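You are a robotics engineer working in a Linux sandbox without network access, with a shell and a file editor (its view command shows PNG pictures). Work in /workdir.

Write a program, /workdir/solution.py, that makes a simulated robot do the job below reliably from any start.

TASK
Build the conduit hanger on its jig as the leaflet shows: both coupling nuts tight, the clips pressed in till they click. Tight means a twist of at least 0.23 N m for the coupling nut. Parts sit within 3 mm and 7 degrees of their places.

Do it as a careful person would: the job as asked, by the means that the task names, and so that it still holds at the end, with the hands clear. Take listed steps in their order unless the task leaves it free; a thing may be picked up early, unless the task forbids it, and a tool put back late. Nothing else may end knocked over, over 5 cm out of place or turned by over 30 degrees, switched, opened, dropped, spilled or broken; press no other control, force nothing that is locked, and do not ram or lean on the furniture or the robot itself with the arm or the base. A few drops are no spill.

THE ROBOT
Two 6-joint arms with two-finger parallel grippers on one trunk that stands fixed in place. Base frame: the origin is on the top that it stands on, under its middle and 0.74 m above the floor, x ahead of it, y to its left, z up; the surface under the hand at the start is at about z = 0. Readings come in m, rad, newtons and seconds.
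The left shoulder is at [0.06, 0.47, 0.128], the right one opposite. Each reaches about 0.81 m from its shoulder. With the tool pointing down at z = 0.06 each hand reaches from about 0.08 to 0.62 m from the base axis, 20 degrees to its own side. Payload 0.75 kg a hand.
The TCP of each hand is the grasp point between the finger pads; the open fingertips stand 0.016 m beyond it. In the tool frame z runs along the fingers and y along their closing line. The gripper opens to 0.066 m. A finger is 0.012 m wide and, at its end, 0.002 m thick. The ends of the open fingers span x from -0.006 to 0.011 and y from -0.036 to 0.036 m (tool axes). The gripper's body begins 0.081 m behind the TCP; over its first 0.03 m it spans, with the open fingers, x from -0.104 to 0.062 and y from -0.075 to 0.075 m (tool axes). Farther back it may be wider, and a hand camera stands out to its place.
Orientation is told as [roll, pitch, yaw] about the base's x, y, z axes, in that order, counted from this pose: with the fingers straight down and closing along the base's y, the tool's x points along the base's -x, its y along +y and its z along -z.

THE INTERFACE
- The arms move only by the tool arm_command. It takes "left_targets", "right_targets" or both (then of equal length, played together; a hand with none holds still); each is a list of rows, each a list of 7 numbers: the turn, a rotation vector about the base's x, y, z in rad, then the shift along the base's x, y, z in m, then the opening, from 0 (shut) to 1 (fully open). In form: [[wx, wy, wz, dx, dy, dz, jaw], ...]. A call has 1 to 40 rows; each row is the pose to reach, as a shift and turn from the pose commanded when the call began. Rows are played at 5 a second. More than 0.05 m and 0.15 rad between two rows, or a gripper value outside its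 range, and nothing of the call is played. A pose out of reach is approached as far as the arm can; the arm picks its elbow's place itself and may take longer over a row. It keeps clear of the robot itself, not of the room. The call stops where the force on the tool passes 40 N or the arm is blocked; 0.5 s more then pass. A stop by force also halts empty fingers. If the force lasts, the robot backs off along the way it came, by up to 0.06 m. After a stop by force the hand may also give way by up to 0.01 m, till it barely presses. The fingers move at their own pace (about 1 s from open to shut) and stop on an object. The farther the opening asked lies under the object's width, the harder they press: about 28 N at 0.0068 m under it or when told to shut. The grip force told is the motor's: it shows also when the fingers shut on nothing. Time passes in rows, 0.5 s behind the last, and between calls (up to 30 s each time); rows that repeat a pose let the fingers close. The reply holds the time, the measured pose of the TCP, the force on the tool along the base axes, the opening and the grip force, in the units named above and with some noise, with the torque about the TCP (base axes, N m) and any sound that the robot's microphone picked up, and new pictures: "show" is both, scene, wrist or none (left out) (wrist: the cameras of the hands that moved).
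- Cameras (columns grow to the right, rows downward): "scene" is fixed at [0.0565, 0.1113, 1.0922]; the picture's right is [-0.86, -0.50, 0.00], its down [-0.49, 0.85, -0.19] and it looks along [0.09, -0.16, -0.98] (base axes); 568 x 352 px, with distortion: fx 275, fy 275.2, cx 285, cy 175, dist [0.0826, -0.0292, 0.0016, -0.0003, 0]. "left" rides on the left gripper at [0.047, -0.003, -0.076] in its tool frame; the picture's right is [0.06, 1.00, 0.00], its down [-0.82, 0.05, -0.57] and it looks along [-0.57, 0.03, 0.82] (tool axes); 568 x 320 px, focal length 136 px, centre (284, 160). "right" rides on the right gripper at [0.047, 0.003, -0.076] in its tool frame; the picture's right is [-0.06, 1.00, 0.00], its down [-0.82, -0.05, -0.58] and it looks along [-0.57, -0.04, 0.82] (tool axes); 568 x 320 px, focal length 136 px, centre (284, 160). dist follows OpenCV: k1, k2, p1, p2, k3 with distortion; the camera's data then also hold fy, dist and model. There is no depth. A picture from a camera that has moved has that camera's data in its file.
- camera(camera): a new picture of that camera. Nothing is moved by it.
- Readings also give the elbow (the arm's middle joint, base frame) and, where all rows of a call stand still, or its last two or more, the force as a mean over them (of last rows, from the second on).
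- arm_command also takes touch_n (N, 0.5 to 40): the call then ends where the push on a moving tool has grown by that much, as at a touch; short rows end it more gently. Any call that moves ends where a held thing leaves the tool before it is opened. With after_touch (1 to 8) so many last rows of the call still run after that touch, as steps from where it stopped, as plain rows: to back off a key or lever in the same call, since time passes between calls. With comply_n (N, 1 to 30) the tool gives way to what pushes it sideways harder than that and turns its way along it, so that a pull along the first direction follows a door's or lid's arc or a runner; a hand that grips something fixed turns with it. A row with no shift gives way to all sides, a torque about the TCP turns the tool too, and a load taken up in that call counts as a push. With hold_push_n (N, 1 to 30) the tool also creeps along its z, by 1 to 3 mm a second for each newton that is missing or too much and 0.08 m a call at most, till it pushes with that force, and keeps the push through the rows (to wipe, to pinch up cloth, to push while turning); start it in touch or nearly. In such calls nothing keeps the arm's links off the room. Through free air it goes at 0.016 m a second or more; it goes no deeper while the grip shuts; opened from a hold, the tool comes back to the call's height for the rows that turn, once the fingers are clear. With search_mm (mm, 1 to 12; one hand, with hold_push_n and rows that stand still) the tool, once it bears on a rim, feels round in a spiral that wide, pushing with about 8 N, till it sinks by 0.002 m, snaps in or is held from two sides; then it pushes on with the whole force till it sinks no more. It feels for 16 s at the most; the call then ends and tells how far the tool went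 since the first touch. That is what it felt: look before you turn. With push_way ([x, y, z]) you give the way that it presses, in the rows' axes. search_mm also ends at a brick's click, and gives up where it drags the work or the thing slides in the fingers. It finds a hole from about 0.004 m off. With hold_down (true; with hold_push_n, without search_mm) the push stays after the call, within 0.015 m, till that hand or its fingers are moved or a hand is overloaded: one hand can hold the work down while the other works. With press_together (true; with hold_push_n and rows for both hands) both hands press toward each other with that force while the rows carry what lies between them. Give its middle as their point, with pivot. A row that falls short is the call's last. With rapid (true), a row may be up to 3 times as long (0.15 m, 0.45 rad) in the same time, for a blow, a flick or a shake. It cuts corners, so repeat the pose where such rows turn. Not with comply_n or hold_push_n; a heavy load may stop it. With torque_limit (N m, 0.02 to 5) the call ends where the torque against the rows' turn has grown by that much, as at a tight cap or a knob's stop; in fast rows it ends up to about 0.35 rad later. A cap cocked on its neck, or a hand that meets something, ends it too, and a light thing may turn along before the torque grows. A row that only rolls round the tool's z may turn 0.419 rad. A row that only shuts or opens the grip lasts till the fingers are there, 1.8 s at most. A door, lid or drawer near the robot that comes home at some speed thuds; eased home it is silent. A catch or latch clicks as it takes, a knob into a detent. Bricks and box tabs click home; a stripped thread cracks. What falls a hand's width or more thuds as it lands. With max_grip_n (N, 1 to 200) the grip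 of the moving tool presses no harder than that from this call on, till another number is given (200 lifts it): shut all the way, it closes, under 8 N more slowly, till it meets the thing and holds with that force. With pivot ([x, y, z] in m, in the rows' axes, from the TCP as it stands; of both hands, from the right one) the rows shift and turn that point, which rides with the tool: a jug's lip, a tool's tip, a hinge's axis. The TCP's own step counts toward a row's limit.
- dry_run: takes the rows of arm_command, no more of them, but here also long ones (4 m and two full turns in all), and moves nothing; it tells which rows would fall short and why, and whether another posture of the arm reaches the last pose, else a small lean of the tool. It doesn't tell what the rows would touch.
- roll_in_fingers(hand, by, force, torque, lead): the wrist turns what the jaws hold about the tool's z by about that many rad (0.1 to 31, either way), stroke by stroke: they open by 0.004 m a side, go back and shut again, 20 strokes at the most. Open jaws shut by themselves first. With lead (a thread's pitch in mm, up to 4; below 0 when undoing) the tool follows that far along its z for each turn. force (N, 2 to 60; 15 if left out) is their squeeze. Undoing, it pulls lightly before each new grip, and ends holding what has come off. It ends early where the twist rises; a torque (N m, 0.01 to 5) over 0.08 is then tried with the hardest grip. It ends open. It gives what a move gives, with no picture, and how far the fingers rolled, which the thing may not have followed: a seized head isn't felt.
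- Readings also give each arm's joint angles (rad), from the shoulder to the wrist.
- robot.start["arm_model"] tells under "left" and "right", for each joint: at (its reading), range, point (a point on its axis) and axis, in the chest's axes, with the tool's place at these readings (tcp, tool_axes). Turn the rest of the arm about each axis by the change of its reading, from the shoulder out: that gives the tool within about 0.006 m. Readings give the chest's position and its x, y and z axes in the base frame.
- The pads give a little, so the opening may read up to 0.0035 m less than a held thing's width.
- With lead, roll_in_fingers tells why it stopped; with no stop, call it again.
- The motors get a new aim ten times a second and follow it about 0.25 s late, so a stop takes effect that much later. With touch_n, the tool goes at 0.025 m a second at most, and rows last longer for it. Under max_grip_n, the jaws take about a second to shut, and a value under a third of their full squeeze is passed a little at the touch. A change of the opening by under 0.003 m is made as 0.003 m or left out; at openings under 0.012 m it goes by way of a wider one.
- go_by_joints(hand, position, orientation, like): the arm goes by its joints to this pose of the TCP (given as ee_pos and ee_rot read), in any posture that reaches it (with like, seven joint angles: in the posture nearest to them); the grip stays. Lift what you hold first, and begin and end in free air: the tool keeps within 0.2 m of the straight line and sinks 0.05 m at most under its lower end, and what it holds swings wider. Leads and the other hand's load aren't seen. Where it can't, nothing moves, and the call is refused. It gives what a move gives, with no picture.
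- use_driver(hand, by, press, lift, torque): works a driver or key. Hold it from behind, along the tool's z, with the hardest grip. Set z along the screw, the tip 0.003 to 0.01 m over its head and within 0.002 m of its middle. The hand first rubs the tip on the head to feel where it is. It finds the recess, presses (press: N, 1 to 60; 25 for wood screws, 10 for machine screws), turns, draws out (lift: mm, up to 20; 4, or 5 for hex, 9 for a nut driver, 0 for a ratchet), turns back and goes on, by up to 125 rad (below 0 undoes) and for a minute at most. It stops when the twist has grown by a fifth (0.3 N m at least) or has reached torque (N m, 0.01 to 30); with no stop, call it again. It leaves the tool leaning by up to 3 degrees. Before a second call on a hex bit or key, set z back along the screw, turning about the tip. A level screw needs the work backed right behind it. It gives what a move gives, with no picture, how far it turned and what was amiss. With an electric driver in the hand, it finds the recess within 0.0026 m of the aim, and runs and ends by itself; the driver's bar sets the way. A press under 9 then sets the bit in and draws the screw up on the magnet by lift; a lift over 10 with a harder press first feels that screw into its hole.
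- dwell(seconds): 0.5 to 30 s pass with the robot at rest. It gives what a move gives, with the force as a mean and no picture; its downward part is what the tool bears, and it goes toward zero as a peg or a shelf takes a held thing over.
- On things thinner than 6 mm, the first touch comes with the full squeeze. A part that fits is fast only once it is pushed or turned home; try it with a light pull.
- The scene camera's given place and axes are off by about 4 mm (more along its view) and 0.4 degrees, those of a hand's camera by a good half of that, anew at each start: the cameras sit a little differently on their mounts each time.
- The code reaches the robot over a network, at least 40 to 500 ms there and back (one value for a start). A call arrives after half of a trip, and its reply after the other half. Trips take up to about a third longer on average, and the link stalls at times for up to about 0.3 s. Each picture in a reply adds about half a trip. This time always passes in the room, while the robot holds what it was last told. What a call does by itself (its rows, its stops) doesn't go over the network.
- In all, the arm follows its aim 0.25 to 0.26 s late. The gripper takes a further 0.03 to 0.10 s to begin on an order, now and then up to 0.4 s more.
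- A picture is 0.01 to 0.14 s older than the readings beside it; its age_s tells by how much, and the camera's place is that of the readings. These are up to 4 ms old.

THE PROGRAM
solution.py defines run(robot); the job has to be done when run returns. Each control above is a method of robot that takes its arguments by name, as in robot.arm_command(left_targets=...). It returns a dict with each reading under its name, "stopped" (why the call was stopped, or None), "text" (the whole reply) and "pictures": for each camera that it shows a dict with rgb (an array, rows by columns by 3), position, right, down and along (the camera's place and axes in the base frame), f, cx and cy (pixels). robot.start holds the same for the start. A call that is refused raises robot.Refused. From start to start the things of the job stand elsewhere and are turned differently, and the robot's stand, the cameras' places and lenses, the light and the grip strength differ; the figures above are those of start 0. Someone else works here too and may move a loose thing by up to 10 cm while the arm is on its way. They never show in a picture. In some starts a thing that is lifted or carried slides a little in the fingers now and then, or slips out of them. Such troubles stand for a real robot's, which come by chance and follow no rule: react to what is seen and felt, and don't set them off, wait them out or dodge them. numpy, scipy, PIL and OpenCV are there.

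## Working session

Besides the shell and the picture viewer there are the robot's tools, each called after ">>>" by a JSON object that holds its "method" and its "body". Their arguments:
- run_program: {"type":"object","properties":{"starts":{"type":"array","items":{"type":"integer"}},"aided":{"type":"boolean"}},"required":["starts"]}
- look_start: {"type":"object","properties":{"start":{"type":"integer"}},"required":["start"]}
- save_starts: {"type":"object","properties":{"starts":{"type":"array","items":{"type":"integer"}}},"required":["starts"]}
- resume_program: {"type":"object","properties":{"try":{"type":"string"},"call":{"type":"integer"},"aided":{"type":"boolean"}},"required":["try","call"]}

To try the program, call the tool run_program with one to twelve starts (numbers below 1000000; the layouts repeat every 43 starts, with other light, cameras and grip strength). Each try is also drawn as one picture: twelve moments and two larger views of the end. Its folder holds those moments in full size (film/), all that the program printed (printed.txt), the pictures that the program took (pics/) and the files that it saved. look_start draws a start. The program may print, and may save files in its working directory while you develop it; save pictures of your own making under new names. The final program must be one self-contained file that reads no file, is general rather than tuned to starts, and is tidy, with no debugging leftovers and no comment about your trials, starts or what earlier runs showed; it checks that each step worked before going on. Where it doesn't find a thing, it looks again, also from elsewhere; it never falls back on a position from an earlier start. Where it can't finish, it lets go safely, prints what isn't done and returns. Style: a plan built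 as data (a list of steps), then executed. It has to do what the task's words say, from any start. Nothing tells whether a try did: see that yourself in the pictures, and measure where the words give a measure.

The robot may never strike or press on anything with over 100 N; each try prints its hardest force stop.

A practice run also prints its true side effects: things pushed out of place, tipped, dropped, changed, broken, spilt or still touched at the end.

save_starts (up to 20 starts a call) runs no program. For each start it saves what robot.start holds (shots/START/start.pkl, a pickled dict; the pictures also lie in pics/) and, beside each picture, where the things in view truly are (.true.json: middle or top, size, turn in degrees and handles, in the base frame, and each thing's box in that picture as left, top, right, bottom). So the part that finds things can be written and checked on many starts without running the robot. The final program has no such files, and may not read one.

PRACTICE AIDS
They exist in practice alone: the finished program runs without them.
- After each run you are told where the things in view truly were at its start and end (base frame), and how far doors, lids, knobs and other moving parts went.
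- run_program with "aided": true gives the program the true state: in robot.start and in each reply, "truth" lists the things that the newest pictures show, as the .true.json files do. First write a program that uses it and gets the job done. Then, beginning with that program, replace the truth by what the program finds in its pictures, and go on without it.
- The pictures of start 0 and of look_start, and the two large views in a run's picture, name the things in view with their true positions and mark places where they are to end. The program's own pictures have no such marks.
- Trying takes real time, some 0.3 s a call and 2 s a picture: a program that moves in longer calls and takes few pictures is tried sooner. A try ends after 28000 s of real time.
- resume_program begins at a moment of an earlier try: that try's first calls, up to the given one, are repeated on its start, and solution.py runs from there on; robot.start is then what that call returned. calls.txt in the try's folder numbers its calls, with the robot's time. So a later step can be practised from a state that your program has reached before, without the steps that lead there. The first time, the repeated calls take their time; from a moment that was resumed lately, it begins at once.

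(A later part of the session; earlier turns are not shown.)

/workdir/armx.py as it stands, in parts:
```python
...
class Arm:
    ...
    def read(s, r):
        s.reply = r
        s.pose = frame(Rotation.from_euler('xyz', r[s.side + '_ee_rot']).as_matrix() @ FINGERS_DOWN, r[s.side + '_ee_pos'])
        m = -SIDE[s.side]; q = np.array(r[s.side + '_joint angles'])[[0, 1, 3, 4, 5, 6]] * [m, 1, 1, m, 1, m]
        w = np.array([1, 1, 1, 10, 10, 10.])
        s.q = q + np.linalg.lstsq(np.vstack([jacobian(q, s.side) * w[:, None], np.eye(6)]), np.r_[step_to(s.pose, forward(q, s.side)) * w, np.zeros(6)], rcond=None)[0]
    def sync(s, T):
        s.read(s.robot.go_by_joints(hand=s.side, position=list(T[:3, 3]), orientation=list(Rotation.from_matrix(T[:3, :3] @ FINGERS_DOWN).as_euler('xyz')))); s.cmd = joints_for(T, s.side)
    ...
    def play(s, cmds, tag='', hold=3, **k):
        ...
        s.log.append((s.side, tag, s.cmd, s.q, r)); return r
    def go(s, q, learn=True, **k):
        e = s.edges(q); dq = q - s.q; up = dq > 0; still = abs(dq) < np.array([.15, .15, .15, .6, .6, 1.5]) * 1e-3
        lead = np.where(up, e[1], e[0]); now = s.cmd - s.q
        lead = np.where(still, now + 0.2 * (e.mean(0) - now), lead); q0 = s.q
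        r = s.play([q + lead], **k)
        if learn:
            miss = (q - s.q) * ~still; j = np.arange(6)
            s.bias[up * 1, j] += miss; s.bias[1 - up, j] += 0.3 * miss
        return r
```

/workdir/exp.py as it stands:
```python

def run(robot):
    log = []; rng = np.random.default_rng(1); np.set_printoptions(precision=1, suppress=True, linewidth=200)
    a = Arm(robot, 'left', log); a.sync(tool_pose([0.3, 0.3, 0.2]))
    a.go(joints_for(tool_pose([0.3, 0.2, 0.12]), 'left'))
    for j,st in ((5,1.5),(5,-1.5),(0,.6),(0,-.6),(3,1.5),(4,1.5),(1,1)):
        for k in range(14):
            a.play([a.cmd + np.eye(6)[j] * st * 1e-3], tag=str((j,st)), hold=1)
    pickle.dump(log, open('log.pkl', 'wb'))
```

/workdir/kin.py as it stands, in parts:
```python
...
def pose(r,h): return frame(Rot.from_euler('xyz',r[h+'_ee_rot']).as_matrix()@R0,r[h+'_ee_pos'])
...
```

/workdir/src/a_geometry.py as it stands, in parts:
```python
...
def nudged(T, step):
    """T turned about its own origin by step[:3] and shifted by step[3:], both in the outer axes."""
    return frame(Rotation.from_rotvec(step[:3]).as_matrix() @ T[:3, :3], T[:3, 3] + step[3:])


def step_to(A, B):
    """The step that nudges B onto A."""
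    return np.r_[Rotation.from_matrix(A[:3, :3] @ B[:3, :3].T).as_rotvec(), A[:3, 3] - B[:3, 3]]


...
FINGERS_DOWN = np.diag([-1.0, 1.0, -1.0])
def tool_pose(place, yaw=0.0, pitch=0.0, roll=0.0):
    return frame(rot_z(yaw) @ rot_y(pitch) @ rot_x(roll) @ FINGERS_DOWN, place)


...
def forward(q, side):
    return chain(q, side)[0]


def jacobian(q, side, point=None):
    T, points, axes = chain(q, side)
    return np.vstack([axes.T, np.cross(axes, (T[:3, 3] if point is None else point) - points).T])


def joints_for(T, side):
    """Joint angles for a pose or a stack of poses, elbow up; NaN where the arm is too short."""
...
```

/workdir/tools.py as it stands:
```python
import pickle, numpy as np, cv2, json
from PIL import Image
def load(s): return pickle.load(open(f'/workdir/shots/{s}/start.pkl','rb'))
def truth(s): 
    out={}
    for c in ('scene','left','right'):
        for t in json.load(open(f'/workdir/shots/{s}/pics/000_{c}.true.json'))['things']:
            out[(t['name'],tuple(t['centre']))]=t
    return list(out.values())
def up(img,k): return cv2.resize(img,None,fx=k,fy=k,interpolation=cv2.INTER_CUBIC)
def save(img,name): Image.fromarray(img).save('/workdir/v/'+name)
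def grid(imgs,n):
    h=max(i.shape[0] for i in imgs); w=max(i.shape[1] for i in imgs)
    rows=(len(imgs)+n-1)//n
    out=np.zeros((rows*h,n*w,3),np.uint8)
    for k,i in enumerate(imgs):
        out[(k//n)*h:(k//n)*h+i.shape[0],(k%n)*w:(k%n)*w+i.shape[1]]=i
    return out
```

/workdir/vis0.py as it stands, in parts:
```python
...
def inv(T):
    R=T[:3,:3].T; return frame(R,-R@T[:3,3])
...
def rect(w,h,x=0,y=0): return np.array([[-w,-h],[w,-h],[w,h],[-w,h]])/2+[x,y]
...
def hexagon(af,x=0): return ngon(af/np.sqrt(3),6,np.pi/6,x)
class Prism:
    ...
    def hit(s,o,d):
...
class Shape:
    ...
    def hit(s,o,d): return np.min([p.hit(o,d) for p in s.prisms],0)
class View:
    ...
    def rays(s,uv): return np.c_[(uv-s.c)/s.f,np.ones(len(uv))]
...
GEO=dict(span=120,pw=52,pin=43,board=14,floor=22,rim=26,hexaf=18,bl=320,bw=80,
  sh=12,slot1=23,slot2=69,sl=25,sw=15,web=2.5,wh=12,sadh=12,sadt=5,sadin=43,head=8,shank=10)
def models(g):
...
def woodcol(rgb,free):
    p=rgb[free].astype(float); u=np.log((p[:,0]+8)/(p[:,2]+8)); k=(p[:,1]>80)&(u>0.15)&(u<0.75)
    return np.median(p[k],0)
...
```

>>> {"method": "run_program", "body": {"starts": [0], "aided": true}}

```text
start 0: the program ran to its end; ended at 125 s after 100 calls; force stops 0; side effects: none; picture: runs/012_start0/film.png
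truly, at the start (base frame, m): slotted strut middle [0.131, 0.088, 0.011], turned -98.0 degrees; hex bolt middle [0.309, 0.42, 0.024], turned 68.0 degrees; square washer middle [0.391, 0.319, 0.017], turned -112.0 degrees; saddle washer middle [0.262, 0.332, 0.008], turned 40.0 degrees; hex bolt middle [0.211, 0.431, 0.024], turned 157.0 degrees; square washer middle [0.364, 0.252, 0.017], turned -112.0 degrees; saddle washer middle [0.396, 0.126, 0.008], turned -161.0 degrees; coupling nut middle [0.269, -0.42, 0.009], turned -135.0 degrees; coupling nut middle [0.407, 0.057, 0.009], turned -84.0 degrees; small conduit clip middle [0.186, -0.386, 0.011], turned -65.0 degrees; large conduit clip middle [0.424, -0.301, 0.014], turned 132.0 degrees; large conduit clip middle [0.484, -0.204, 0.016], turned 31.0 degrees; small conduit clip middle [0.283, -0.204, 0.011], turned -102.0 degrees; washer holder middle [0.378, 0.286, 0.007], turned -112.0 degrees; clip holder middle [0.35, -0.25, 0.008], turned -90.0 degrees; conduit hanger leaflet middle [0.606, 0.087, 0.133], turned -93.0 degrees
truly, at the end (base frame, m): slotted strut middle [0.131, 0.088, 0.011], turned -98.0 degrees; hex bolt middle [0.309, 0.42, 0.024], turned 68.0 degrees; square washer middle [0.391, 0.319, 0.017], turned -112.0 degrees; saddle washer middle [0.262, 0.332, 0.008], turned 40.0 degrees; hex bolt middle [0.211, 0.431, 0.024], turned 157.0 degrees; square washer middle [0.364, 0.252, 0.017], turned -112.0 degrees; saddle washer middle [0.396, 0.126, 0.008], turned -161.0 degrees; coupling nut middle [0.269, -0.42, 0.009], turned -135.0 degrees; coupling nut middle [0.407, 0.057, 0.009], turned -84.0 degrees; small conduit clip middle [0.186, -0.386, 0.011], turned -65.0 degrees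; large conduit clip middle [0.424, -0.301, 0.014], turned 132.0 degrees; large conduit clip middle [0.484, -0.204, 0.016], turned 31.0 degrees; small conduit clip middle [0.283, -0.204, 0.011], turned -102.0 degrees; washer holder middle [0.378, 0.286, 0.007], turned -112.0 degrees; clip holder middle [0.35, -0.25, 0.008], turned -90.0 degrees; spanner middle [0.459, -0.273, 0.005], turned -94.0 degrees
```

```bash
cd /workdir && python -c "
import pickle,numpy as np
np.set_printoptions(linewidth=220,suppress=True,precision=1)
log=pickle.load(open('runs/012_start0/log.pkl','rb'))
for i in range(1,len(log),14):
    Q=np.array([l[3] for l in log[i-1:i+14]]); print(log[i][1]); D=np.diff(Q,axis=0).T*1e3
    for j in range(6):
        if abs(D[j]).max()>0.75 or j==eval(log[i][1])[0]: print('  ',j,D[j], 'd=%.1f'%((log[i+13][2]-log[i+13][3])[j]*1e3))
"
```

```text
(5, 1.5)
   2 [-0.8 -1.3 -1.  -0.6  0.7 -0.1 -0.3 -0.2 -0.3 -0.5 -0.4 -0.9  0.  -0.4] d=-4.8
   3 [ 0.6 -0.6  0.5 -1.4  0.   0.1  0.  -0.9  0.  -0.5  0.1 -0.6  0.   0.1] d=1.7
   4 [-0.7 -0.3 -2.5 -3.2 -1.2 -0.2 -0.1 -0.1 -0.1  0.5  0.2  1.3  0.   0.2] d=-1.6
   5 [0.7 0.1 0.  8.7 0.  0.1 0.  0.3 0.  6.1 0.1 0.2 0.  0.1] d=4.9
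(5, -1.5)
   2 [-0.4 -0.1  0.  -0.3 -0.2  0.  -0.3 -0.9 -0.1 -0.2 -0.3 -0.3  0.2  0.4] d=-2.3
   3 [-0.3  0.1  0.  -0.  -0.1  0.   0.1 -0.6 -0.  -0.1 -0.   0.   2.5 -1.3] d=1.4
   4 [-0.  -0.2  0.   0.3 -0.1  0.   0.2  0.9  0.1 -0.1  0.3 -0.1 -5.5  0.4] d=2.1
   5 [  1.5   0.1   0.   -0.   -0.1   0.    0.1  -4.8  -0.   -0.1   0.    0.  -11.1   1.2] d=-2.8
(0, 0.6)
   0 [ 0.2  0.   0.1  0.5  0.4  0.   0.1  2.2  0.3  1.4  0.4 -0.   0.3  2.5] d=-0.4
   3 [-0.3  0.6  0.1 -0.5 -0.1  0.   0.1 -0.1 -0.  -1.6 -0.5  0.   0.1  0.4] d=3.1
   4 [ 0.8  0.5  0.1  0.6 -0.1  0.   0.3 -0.2  1.2 -0.1 -0.1 -1.  -0.1 -0.1] d=0.4
   5 [-0.8  1.9  0.1  0.3  0.2  0.   0.1  2.6  0.2 -1.   0.3  0.   0.1  0.7] d=-7.3
(0, -0.6)
   0 [-0.   0.2  0.1 -0.  -0.2 -0.2 -0.2 -0.5  0.2 -0.7 -0.2 -0.2 -4.  -0. ] d=-3.3
   2 [ 0.1  0.1  0.3  0.1  0.2  0.2  1.  -0.   0.2  0.2  0.1  0.8  0.   0.1] d=-7.0
   3 [ 0.  -0.3  0.1  0.  -0.1 -0.3 -0.1  0.2 -0.9  0.2 -0.1 -0.1  3.   0. ] d=1.6
   5 [ 0.  -0.8  0.1  0.  -0.1 -1.5 -0.1  0.7  0.3 -2.4 -0.1 -0.1  0.5  0. ] d=-3.8
(3, 1.5)
   0 [-0.3 -0.2 -0.4  0.3 -0.   0.1 -0.9  0.   0.5 -0.2  0.   0.3 -0.4 -0.2] d=-2.0
   3 [ 0.2 -0.1  0.5 -0.4  0.   3.4  4.5  0.   4.1 -0.1 -0.   3.6  0.8  0.3] d=5.6
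   5 [-0.2 -0.1  0.2  0.2  0.   0.5 -1.3  0.   0.5 -0.1 -0.  -0.  -0.3 -1.2] d=-2.2
(4, 1.5)
   0 [ 0.  -1.6 -0.1 -0.  -0.  -0.2  0.5  0.   0.1 -0.2  0.1 -0.6  0.  -0.2] d=0.1
   3 [ 0.   5.2  0.2  0.  -0.  -0.1  0.7 -0.   0.1 -0.1  0.1 -0.4  0.  -0.1] d=0.0
   4 [ 0.   3.7 -0.   0.1  0.1  0.4  6.1  0.5  0.1  0.1  0.1  5.2  0.   0.1] d=7.2
   5 [ 0.  -3.2 -0.1  0.  -0.  -0.1  0.1  0.   0.1 -0.1  0.1 -0.2  0.  -0.1] d=1.3
(1, 1)
   0 [ 0.4  0.1  0.2  0.6  0.4  0.2 -0.4 -0.   0.   0.3  0.4 -0.  -0.  -0.8] d=-1.2
   1 [ 0.1 -0.4  0.3  0.3  0.2 -0.   0.1 -0.   0.2  0.2  0.5  0.1  0.1  0.2] d=0.8
   2 [-0.1  0.9 -0.4 -0.5 -0.3 -0.   0.2  1.1  0.1 -0.2  0.1  0.5  0.5  0.6] d=-9.1
   3 [-0.5 -0.2 -0.4  0.3 -0.8 -0.3  0.7 -0.  -0.  -0.6  0.2 -0.  -0.   0.2] d=1.4
   4 [ 0.5 -0.5  2.8  0.5 -0.1 -0.   0.2 -0.8 -0.1  0.5 -0.4 -0.1 -0.1 -0.7] d=5.7
   5 [ 0.3  0.1 -0.8  0.2  0.3  1.2  0.2 -0.  -0.   0.2  0.2 -0.  -0.  -0.5] d=-0.2
```

```bash
cd /workdir && python - <<'E'
s=open('armx.py').read()
s=s.replace("def go(s, q, learn=True, **k):","def go(s, q, learn=True, wig=(), **k):").replace("r = s.play([q + lead], **k)","r = s.play([q + lead]+[q+lead+np.eye(6)[5]*w for w in wig], **k)")
open('armx.py','w').write(s)
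open('exp.py','w').write('''
def run(robot):
    log = []; np.set_printoptions(precision=1, suppress=True, linewidth=200)
    a = Arm(robot, 'left', log); a.sync(tool_pose([0.3, 0.3, 0.2]))
    for wig in ((0.024,0),(0.024,-0.024,0)):
      rng = np.random.default_rng(1); allE=[]
      for P in ([0.28, 0.17, 0.12], [0.28, 0.0, 0.12]):
        T = tool_pose(P)
        for k in range(5):
            if k: T = nudged(T, np.r_[rng.normal(size=3) * 0.01, rng.normal(size=3) * 0.002])
            if k == 3: T = nudged(T, np.r_[0, 0, 0, 0, 0, -0.02])
            errs = []
            for j in range(4):
                a.go(a.q + np.linalg.solve(jacobian(a.q, 'left'), step_to(T, a.pose)) if j or k else joints_for(T, 'left'), tag='fine',wig=wig); errs.append(step_to(a.pose, T) * 1e3)
            print(' | '.join(' '.join('%.1f' % x for x in e[3:]) for e in errs), errs[-1][:3]); allE.append(errs)
      print(np.sqrt((np.array(allE)**2).mean(0)))
    pickle.dump(log, open('log.pkl', 'wb'))
''')
E
cat src/a_geometry.py armx.py exp.py > solution.py
```

```text
(no output)
```

>>> {"method": "run_program", "body": {"starts": [0], "aided": true}}

```text
start 0: the program ran to its end; ended at 176 s after 81 calls; force stops 0; side effects: none; picture: runs/013_start0/film.png
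truly, at the start (base frame, m): slotted strut middle [0.131, 0.088, 0.011], turned -98.0 degrees; hex bolt middle [0.309, 0.42, 0.024], turned 68.0 degrees; square washer middle [0.391, 0.319, 0.017], turned -112.0 degrees; saddle washer middle [0.262, 0.332, 0.008], turned 40.0 degrees; hex bolt middle [0.211, 0.431, 0.024], turned 157.0 degrees; square washer middle [0.364, 0.252, 0.017], turned -112.0 degrees; saddle washer middle [0.396, 0.126, 0.008], turned -161.0 degrees; coupling nut middle [0.269, -0.42, 0.009], turned -135.0 degrees; coupling nut middle [0.407, 0.057, 0.009], turned -84.0 degrees; small conduit clip middle [0.186, -0.386, 0.011], turned -65.0 degrees; large conduit clip middle [0.424, -0.301, 0.014], turned 132.0 degrees; large conduit clip middle [0.484, -0.204, 0.016], turned 31.0 degrees; small conduit clip middle [0.283, -0.204, 0.011], turned -102.0 degrees; washer holder middle [0.378, 0.286, 0.007], turned -112.0 degrees; clip holder middle [0.35, -0.25, 0.008], turned -90.0 degrees; conduit hanger leaflet middle [0.606, 0.087, 0.133], turned -93.0 degrees
truly, at the end (base frame, m): slotted strut middle [0.131, 0.088, 0.011], turned -98.0 degrees; hex bolt middle [0.309, 0.42, 0.024], turned 68.0 degrees; square washer middle [0.391, 0.319, 0.017], turned -112.0 degrees; saddle washer middle [0.262, 0.332, 0.008], turned 40.0 degrees; hex bolt middle [0.211, 0.431, 0.024], turned 157.0 degrees; square washer middle [0.364, 0.252, 0.017], turned -112.0 degrees; saddle washer middle [0.396, 0.126, 0.008], turned -161.0 degrees; coupling nut middle [0.269, -0.42, 0.009], turned -135.0 degrees; coupling nut middle [0.407, 0.057, 0.009], turned -84.0 degrees; small conduit clip middle [0.186, -0.386, 0.011], turned -65.0 degrees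; large conduit clip middle [0.424, -0.301, 0.014], turned 132.0 degrees; large conduit clip middle [0.484, -0.204, 0.016], turned 31.0 degrees; small conduit clip middle [0.283, -0.204, 0.011], turned -102.0 degrees; clip holder middle [0.35, -0.25, 0.008], turned -90.0 degrees; spanner middle [0.459, -0.273, 0.005], turned -94.0 degrees; washer holder middle [0.378, 0.286, 0.007], turned -112.0 degrees
-0.1 0.0 -0.2 | 0.2 0.0 -0.7 | -0.4 1.2 0.1 | 0.8 -1.4 0.3 [-3. -1. -2.]
-1.2 -0.3 0.1 | -0.2 1.3 0.0 | -0.1 0.5 -0.2 | 0.4 -0.1 0.4 [-3.5 -1.2  3.7]
0.2 -0.5 -0.3 | 1.1 0.0 -0.2 | -0.8 -0.6 0.5 | -0.4 -1.0 -0.1 [-0.1  2.  -2.9]
-0.7 0.8 -0.0 | -0.2 0.4 -0.5 | 0.5 -0.3 -0.5 | 0.4 -0.1 -0.0 [-0.8  1.5  0. ]
-0.4 0.6 0.8 | -0.4 0.4 0.9 | 0.4 -0.3 -0.6 | -0.4 -0.4 0.3 [-1.9  1.1 -2. ]
1.1 0.4 -0.1 | -0.2 -0.0 0.4 | 0.2 -0.2 -0.7 | 0.0 -0.4 0.1 [-3.  2.  0.]
0.4 0.7 -0.9 | -0.3 -0.4 0.2 | -0.7 0.1 -0.1 | 0.0 -0.0 0.1 [ 1.1 -2.1  1.5]
-0.0 0.3 0.6 | 0.1 0.2 0.5 | 0.3 -0.1 -0.2 | 0.2 0.1 0.0 [ 0.9 -0.   0.8]
-0.3 0.6 1.4 | -0.2 -0.2 -1.9 | 0.5 1.0 -0.3 | -0.7 -0.5 -0.4 [-0.1  1.5 -3.1]
-0.2 -0.7 0.4 | 0.2 -0.1 0.0 | -0.3 -0.0 0.0 | -0.1 -0.0 -0.1 [-0.4 -0.1 -0.2]
[[3.  3.4 3.7 0.6 0.5 0.6]
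 [2.2 3.  4.4 0.4 0.5 0.8]
 [1.8 1.4 4.  0.5 0.6 0.4]
 [1.9 1.4 2.1 0.4 0.6 0.2]]
0.1 -0.7 1.0 | 0.3 0.6 -0.2 | 0.6 0.5 -0.3 | -0.2 -0.6 0.2 [-3.  0. -4.]
-0.1 0.9 0.3 | -0.3 -0.2 0.1 | 0.6 -0.0 0.4 | 0.2 0.5 -0.4 [ 1.6 -3.2  5.7]
-0.8 -0.7 -0.4 | 0.4 0.3 -0.5 | -0.2 -0.6 0.5 | -0.1 -0.3 0.4 [-3.1  1.9  2.1]
0.3 0.2 0.9 | 0.2 0.2 0.2 | 0.1 0.2 -0.2 | -0.2 0.3 -0.1 [2.2 1.6 2. ]
-0.0 -0.9 -0.9 | -0.0 -0.3 0.1 | 0.4 -0.2 -0.6 | -0.3 0.4 -0.1 [ 1.1  0.1 -4. ]
0.4 1.0 -0.7 | 0.2 -0.3 -0.2 | -0.5 0.2 0.3 | -0.6 0.3 0.4 [-2.  0.  0.]
0.3 0.2 -0.5 | 0.3 0.3 -0.0 | -0.4 -0.5 0.1 | -0.3 -0.4 0.9 [-2.9 -0.1 -1.6]
0.1 0.1 -0.8 | 0.3 0.6 1.2 | -0.0 -0.5 -0.1 | 0.6 0.2 0.3 [-1.1 -2.   8.8]
0.0 0.9 1.2 | 0.1 -1.4 0.6 | 0.0 0.0 0.2 | 0.0 0.7 -0.5 [ 3.9 -0.6  2.1]
-0.1 1.1 -3.1 | -0.3 0.8 -1.2 | 0.7 -1.2 1.7 | -1.7 -1.2 1.3 [-2.4  3.9 -4.3]
[[3.3 2.  4.7 0.3 0.8 1.2]
 [2.8 1.5 2.9 0.3 0.6 0.6]
 [2.9 1.8 2.8 0.4 0.5 0.6]
 [2.5 1.9 4.2 0.6 0.6 0.6]]
```

```bash
cd /workdir && python -c "
import pickle,numpy as np
np.set_printoptions(linewidth=220,suppress=True,precision=1)
log=pickle.load(open('runs/013_start0/log.pkl','rb'))
for j in range(6):
  print('joint',j)
  print('  '.join('%.1f>%.1f[%.1f]'%((b[2]-a[2])[j]*1e3,(b[3]-a[3])[j]*1e3,(b[2]-b[3])[j]*1e3) for a,b in list(zip(log,log[1:]))[40:79]))
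"
```

```text
joint 0
0.3>3.0[-0.9]  -3.6>-1.7[-2.8]  -0.6>-1.4[-2.0]  0.2>-0.2[-1.6]  0.8>0.3[-1.1]  0.2>-0.1[-0.9]  0.3>-0.1[-0.5]  6.3>4.5[1.3]  1.9>3.3[-0.1]  -3.1>-1.5[-1.7]  0.1>0.8[-2.4]  5.5>3.6[-0.6]  -0.3>-0.1[-0.8]  -1.3>-0.3[-1.8]  -0.2>-0.2[-1.9]  5.7>5.2[-1.4]  -1.5>-0.9[-2.0]  1.0>0.4[-1.4]  0.3>-0.0[-1.1]  -210.3>-208.8[-2.5]  -0.3>-1.3[-1.5]  1.6>0.6[-0.6]  -0.0>-0.2[-0.4]  -3.9>-1.6[-2.7]  -0.7>-1.4[-2.0]  1.7>-0.1[-0.2]  0.3>0.1[0.0]  1.3>0.8[0.5]  0.5>0.6[0.5]  -0.3>0.4[-0.3]  -2.1>-0.2[-2.2]  -7.1>-5.4[-3.9]  -1.7>-1.9[-3.7]  0.4>-0.3[-3.1]  3.5>0.1[0.3]  -6.5>-2.7[-3.5]  4.2>0.1[0.6]  0.2>0.7[0.1]  -4.0>-2.7[-1.2]
joint 1
26.7>-0.1[-6.6]  0.5>0.3[-6.4]  -27.3>-0.5[-33.2]  -4.8>-5.3[-32.7]  -0.3>-0.8[-32.2]  26.7>-0.0[-5.5]  0.2>0.1[-5.4]  -2.7>0.8[-8.9]  -24.4>-0.5[-32.7]  -0.4>-1.1[-32.0]  27.3>-0.0[-4.7]  20.8>20.5[-4.4]  2.2>0.8[-3.0]  2.0>1.8[-2.8]  -2.9>0.7[-6.4]  -40.0>-11.3[-35.1]  -4.0>-4.4[-34.7]  31.4>3.0[-6.3]  -31.3>-2.9[-34.7]  529.2>503.4[-9.0]  1.3>3.4[-11.0]  -39.9>-6.9[-44.1]  39.1>0.4[-5.4]  -64.6>-25.2[-44.8]  -2.1>-1.4[-45.5]  -1.2>-3.6[-43.1]  39.9>0.4[-3.5]  15.2>19.5[-7.8]  -39.3>-5.5[-41.6]  34.9>2.1[-8.8]  -33.5>-0.7[-41.6]  41.3>7.8[-8.2]  3.3>2.2[-7.1]  -34.3>-0.6[-40.9]  35.8>1.9[-7.0]  -37.3>-0.7[-43.6]  -2.8>-3.3[-43.1]  36.7>1.1[-7.5]  -36.4>-0.8[-43.1]
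joint 2
3.3>4.3[-0.3]  -9.0>0.0[-9.3]  -0.5>-1.1[-8.7]  12.2>3.5[0.0]  1.5>1.7[-0.2]  -8.8>-1.0[-8.0]  9.1>2.5[-1.4]  -12.2>-4.7[-8.9]  7.6>0.8[-2.1]  -8.2>-1.9[-8.4]  7.4>0.4[-1.4]  47.0>44.8[0.9]  0.3>1.4[-0.2]  -9.5>-0.9[-8.8]  -0.6>-1.3[-8.1]  20.8>10.9[1.8]  1.9>2.1[1.6]  -9.6>-1.4[-6.6]  9.2>1.9[0.7]  -843.2>-832.6[-9.9]  -4.7>-7.5[-7.1]  12.5>10.2[-4.8]  -11.4>-1.0[-15.2]  56.4>45.4[-4.3]  1.8>0.7[-3.2]  1.9>5.9[-7.1]  -12.2>-3.3[-16.0]  -28.0>-32.8[-11.2]  8.2>3.0[-6.0]  3.4>0.6[-3.2]  -0.6>-0.1[-3.7]  59.1>55.5[-0.1]  -10.9>-1.5[-9.5]  11.8>2.2[0.0]  -12.2>-1.0[-11.2]  18.8>13.7[-6.1]  -12.3>-0.8[-17.6]  -6.1>-11.4[-12.3]  13.5>2.5[-1.4]
joint 3
1.6>-0.8[3.4]  2.3>4.4[1.3]  -3.2>-4.3[2.4]  -3.0>0.1[-0.7]  -2.7>-4.8[1.5]  1.5>4.6[-1.6]  -0.9>0.2[-2.7]  -12.0>-13.7[-1.0]  0.7>1.8[-2.2]  0.2>-2.6[0.6]  -0.0>-0.2[0.8]  -0.1>0.7[-0.0]  -1.8>-0.3[-1.5]  -1.0>0.1[-2.6]  -0.3>-0.5[-2.4]  -3.2>-7.6[2.0]  4.3>3.8[2.5]  0.5>1.4[1.6]  -0.8>-1.2[1.9]  21.3>23.0[0.3]  -1.8>-0.2[-1.3]  -3.1>-4.0[-0.4]  1.8>0.4[1.1]  6.5>5.4[2.2]  -0.3>3.7[-1.8]  -1.0>-4.5[1.7]  2.8>0.4[4.1]  20.3>21.7[2.7]  -2.6>0.7[-0.6]  -2.1>-4.9[2.1]  3.9>4.8[1.3]  11.8>9.4[3.7]  2.3>0.9[5.1]  2.2>3.3[4.0]  -3.3>0.9[-0.1]  9.7>8.8[0.8]  -4.6>-1.9[-1.8]  -0.9>-1.4[-1.3]  0.3>-4.0[2.9]
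joint 4
-1.8>-1.8[-3.4]  1.1>-1.3[-1.0]  0.6>-0.4[0.1]  13.4>15.9[-2.4]  -8.5>-6.5[-4.4]  0.7>-0.2[-3.5]  0.1>-0.7[-2.7]  5.4>3.9[-1.1]  -0.3>-0.8[-0.7]  1.3>0.9[-0.3]  -0.1>0.2[-0.6]  -76.3>-73.2[-3.7]  -0.1>-2.2[-1.7]  4.3>1.7[0.9]  0.7>3.2[-1.6]  -10.5>-8.8[-3.4]  3.1>-0.4[0.1]  1.9>0.8[1.2]  1.2>2.1[0.4]  337.7>338.1[-0.0]  1.5>3.0[-1.6]  -5.4>-7.6[0.7]  5.2>2.1[3.8]  -53.0>-48.8[-0.3]  -2.0>-0.3[-2.0]  -2.7>-8.4[3.7]  6.6>3.9[6.4]  30.0>34.9[1.5]  -1.9>-1.0[0.6]  -5.9>-5.4[0.1]  2.7>1.9[0.9]  -77.3>-72.0[-4.4]  -2.7>-8.7[1.6]  3.5>3.5[1.6]  2.9>4.4[0.1]  -11.4>-14.9[3.6]  -0.5>0.3[2.8]  3.3>2.8[3.3]  -0.3>2.2[0.9]
joint 5
11.9>15.1[1.4]  -3.3>-0.6[-1.3]  -1.6>1.0[-3.9]  -6.2>-12.6[2.5]  5.9>8.4[-0.1]  -0.5>-1.3[0.8]  0.0>-7.1[7.9]  4.4>8.5[3.8]  4.4>3.4[4.8]  0.5>5.2[0.1]  -1.5>-5.1[3.6]  12.5>13.7[2.4]  -1.4>-5.0[5.9]  -0.4>3.8[1.7]  -1.0>-3.5[4.2]  5.6>9.1[0.7]  1.3>1.8[0.2]  -3.9>-4.5[0.9]  1.9>5.7[-3.0]  -216.7>-221.5[1.8]  -1.4>-3.6[4.1]  6.3>7.5[2.9]  -1.6>-2.1[3.5]  -1.5>-1.4[3.4]  0.8>1.1[3.0]  -0.7>-2.8[5.1]  -0.6>3.0[1.5]  1.8>-2.6[5.8]  4.5>8.3[2.0]  -2.0>1.9[-1.9]  -6.3>-14.3[6.1]  -2.9>-1.7[4.9]  -1.4>1.5[2.0]  -0.6>-0.4[1.8]  -2.2>-6.0[5.7]  -1.2>-1.9[6.4]  -1.4>-1.7[6.6]  3.4>6.7[3.3]  -0.2>-0.1[3.1]
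```

```bash
cd /workdir && cat > t9.py <<'E'
exec(open('src/a_geometry.py').read())
import pickle
np.set_printoptions(linewidth=220,suppress=True,precision=1)
log=pickle.load(open('runs/013_start0/log.pkl','rb'))+pickle.load(open('runs/011_start0/log.pkl','rb'))[3:]
C=np.array([np.r_[Rotation.from_matrix(forward(l[2],'left')[:3,:3]@FINGERS_DOWN).as_euler('xyz'),forward(l[2],'left')[:3,3]] for l in log]); D=np.array([l[2]-l[3] for l in log])
for name,c,d,rng in (('yaw',C[:,2],D[:,5],(.003,.02)),('roll',C[:,0],D[:,3],(.003,.02)),('pitch',C[:,1],D[:,3],(.003,.02)),('x',C[:,3],D[:,0],(.0004,.003)),('y',C[:,4],D[:,0],(.0004,.003))):
    G=np.exp(np.linspace(*np.log(rng),3000)); d=d-d.mean()
    s=abs(np.exp(2j*np.pi*c[None]/G[:,None])@d)/np.sqrt((d**2).sum()); i=s.argmax(); print(name,G[i],s[i])
log=pickle.load(open('runs/012_start0/log.pkl','rb'))
for l in log[:30]: print(l[4]['left_ee_pos'],l[4]['left_ee_rot'],l[4]['left_wrist_torque'],end=' ; ')
E
python t9.py
```

```text
yaw 0.007268846186276505 1.925845676255821
roll 0.0035229146510417386 1.9125020704906543
pitch 0.013683377291229254 2.502555579047782
x 0.0005511135968813538 2.5990046294080345
y 0.0004156154650051008 2.4344125052436034
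[0.2997, 0.1995, 0.1201] [0.002, 0.0, 0.002] [0.11, 0.12, 0.04] ; [0.2999, 0.1992, 0.1203] [0.002, -0.001, 0.0] [0.06, 0.1, -0.02] ; [0.3001, 0.1988, 0.1204] [0.0, -0.001, 0.0] [0.1, 0.08, 0.0] ; [0.3008, 0.1983, 0.1204] [-0.001, -0.003, 0.0] [0.08, 0.09, -0.01] ; [0.3011, 0.1975, 0.1205] [-0.005, -0.005, -0.009] [0.11, 0.1, 0.02] ; [0.3011, 0.1975, 0.1203] [-0.005, -0.005, -0.009] [0.13, 0.1, -0.02] ; [0.3012, 0.1975, 0.1202] [-0.005, -0.005, -0.009] [0.05, 0.03, -0.01] ; [0.3013, 0.1974, 0.1202] [-0.005, -0.005, -0.009] [0.06, 0.01, -0.02] ; [0.3013, 0.1973, 0.1202] [-0.005, -0.005, -0.009] [0.01, 0.0, -0.01] ; [0.3014, 0.1972, 0.1202] [-0.005, -0.005, -0.009] [0.06, 0.01, -0.06] ; [0.3013, 0.1971, 0.1202] [-0.005, -0.005, -0.014] [-0.09, -0.11, -0.01] ; [0.3014, 0.1971, 0.1203] [-0.005, -0.005, -0.014] [-0.11, -0.08, 0.0] ; [0.3014, 0.197, 0.1203] [-0.005, -0.003, -0.014] [-0.04, -0.1, 0.04] ; [0.3014, 0.197, 0.1203] [-0.005, -0.003, -0.014] [-0.07, -0.07, 0.0] ; [0.3015, 0.197, 0.1203] [-0.005, -0.003, -0.014] [-0.05, -0.06, 0.01] ; [0.3015, 0.1968, 0.1204] [-0.005, -0.003, -0.015] [-0.01, -0.06, 0.02] ; [0.3016, 0.1968, 0.1203] [-0.005, -0.003, -0.015] [0.0, 0.0, 0.04] ; [0.3016, 0.1968, 0.1203] [-0.005, -0.003, -0.015] [-0.07, -0.11, -0.05] ; [0.3016, 0.1968, 0.1203] [-0.005, -0.003, -0.015] [-0.05, -0.06, -0.01] ; [0.3016, 0.1967, 0.1203] [-0.005, -0.003, -0.015] [-0.07, -0.06, -0.02] ; [0.3016, 0.1967, 0.1203] [-0.005, -0.003, -0.015] [0.01, -0.04, 0.03] ; [0.3017, 0.1967, 0.1202] [-0.005, -0.003, -0.015] [-0.04, -0.07, -0.02] ; [0.3017, 0.1966, 0.1202] [-0.005, -0.001, -0.01] [-0.08, -0.08, -0.06] ; [0.3017, 0.1966, 0.1203] [-0.005, -0.001, -0.01] [-0.09, -0.09, -0.04] ; [0.3017, 0.1965, 0.1203] [-0.005, -0.001, -0.01] [-0.09, -0.08, -0.02] ; [0.3017, 0.1965, 0.1203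] [-0.005, -0.001, -0.01] [-0.06, -0.06, -0.03] ; [0.3018, 0.1964, 0.1203] [-0.005, -0.001, -0.01] [-0.07, -0.11, -0.01] ; [0.3027, 0.1958, 0.1201] [-0.007, -0.007, 0.0] [0.1, -0.02, 0.02] ; [0.3024, 0.1958, 0.1199] [-0.007, -0.005, -0.002] [-0.11, -0.11, -0.02] ; [0.3023, 0.1959, 0.1197] [-0.007, -0.005, 0.0] [-0.07, -0.1, 0.01] ; 
```

```bash
cd /workdir
cat > t9.py <<'E'
from ba import *
GEO.update(span=125,pw=51,pin=45,board=18,floor=24.4,rim=27.9,hexaf=18,sh=11.5,slot1=25,slot2=75,sl=26.9,sw=13.7,wh=11.4,sadh=11.4,sadt=5.4,head=6.4)
m=models(GEO); m['jig']=Shape(Prism(rect(51,51),18,27.9,[rect(45,45)]),Prism(rect(45,45),18,24.4,[hexagon(18)]))
COL=dict(jig=(0,0,0),strut=(120,120,255),washer=(220,200,0),saddle=(0,160,0),bolt=(255,0,255),rest=(230,180,130))
ims=[]
for s in (0,3,8,10):
    V,T,N,TH=pickle.load(open(f'cal{s}.pkl','rb')); A=np.full((400,400,3),255,np.uint8); B=A.copy(); woods=[]
    for d in V[::2]:
        v=View(dict(rgb=d['rgb'],f=136.1,cx=284,cy=160,right=[1,0,0],down=[0,1,0],along=[0,0,1],position=[0,0,0])); v.T=d['T']
        free=np.zeros((320,568),bool); free[:128]=1; wood=woodcol(v.rgb,free); woods.append(wood)
        uv=np.mgrid[0:568:2,0:128:2].reshape(2,-1).T*1.; R=v.rays(uv); l=np.log(cv2.GaussianBlur(v.img,(0,0),0.6)[:128:2,::2].transpose(1,0,2).reshape(-1,3)+8)-np.log(wood+8); rest=np.ones(len(uv),bool); L=[]
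        for n,P in zip(N,T):
            Bm=inv(P)@v.T; h=np.isfinite(m[n].hit(Bm[:3,3],R@Bm[:3,:3].T)); rest&=~h; h=cv2.erode(h.reshape(284,64).astype(np.uint8),np.ones((3,3))).ravel()>0; L.append((n,h))
        for n,h in [('rest',rest&(np.arange(len(uv))%5==0))]+L:
            u=l[h,0]-l[h,1]; w=l[h,2]-l[h,1]; y=l[h,1]
            A[(200-w*130).clip(0,399).astype(int),(200+u*130).clip(0,399).astype(int)]=COL[n]; B[(80-y*130).clip(0,399).astype(int),(200+(w-u)*130).clip(0,399).astype(int)]=COL[n]
    for I,c in((A,200),(B,80)):
        for k in range(-4,5): cv2.line(I,(200+k*65,0),(200+k*65,399),(200,200,200)); cv2.line(I,(0,c+k*65),(399,c+k*65),(200,200,200))
    ims+=[A,B]; print(s,np.min(woods,0),np.max(woods,0))
save(grid(ims[::2]+ims[1::2],4),'a.png')
E
python t9.py
```

```text
0 [155. 141. 117.] [192. 182. 148.]
3 [170. 148. 120.] [230. 199. 163.]
8 [192. 168. 125.] [241. 205. 160.]
10 [162. 143. 112.] [206. 180. 144.]
```

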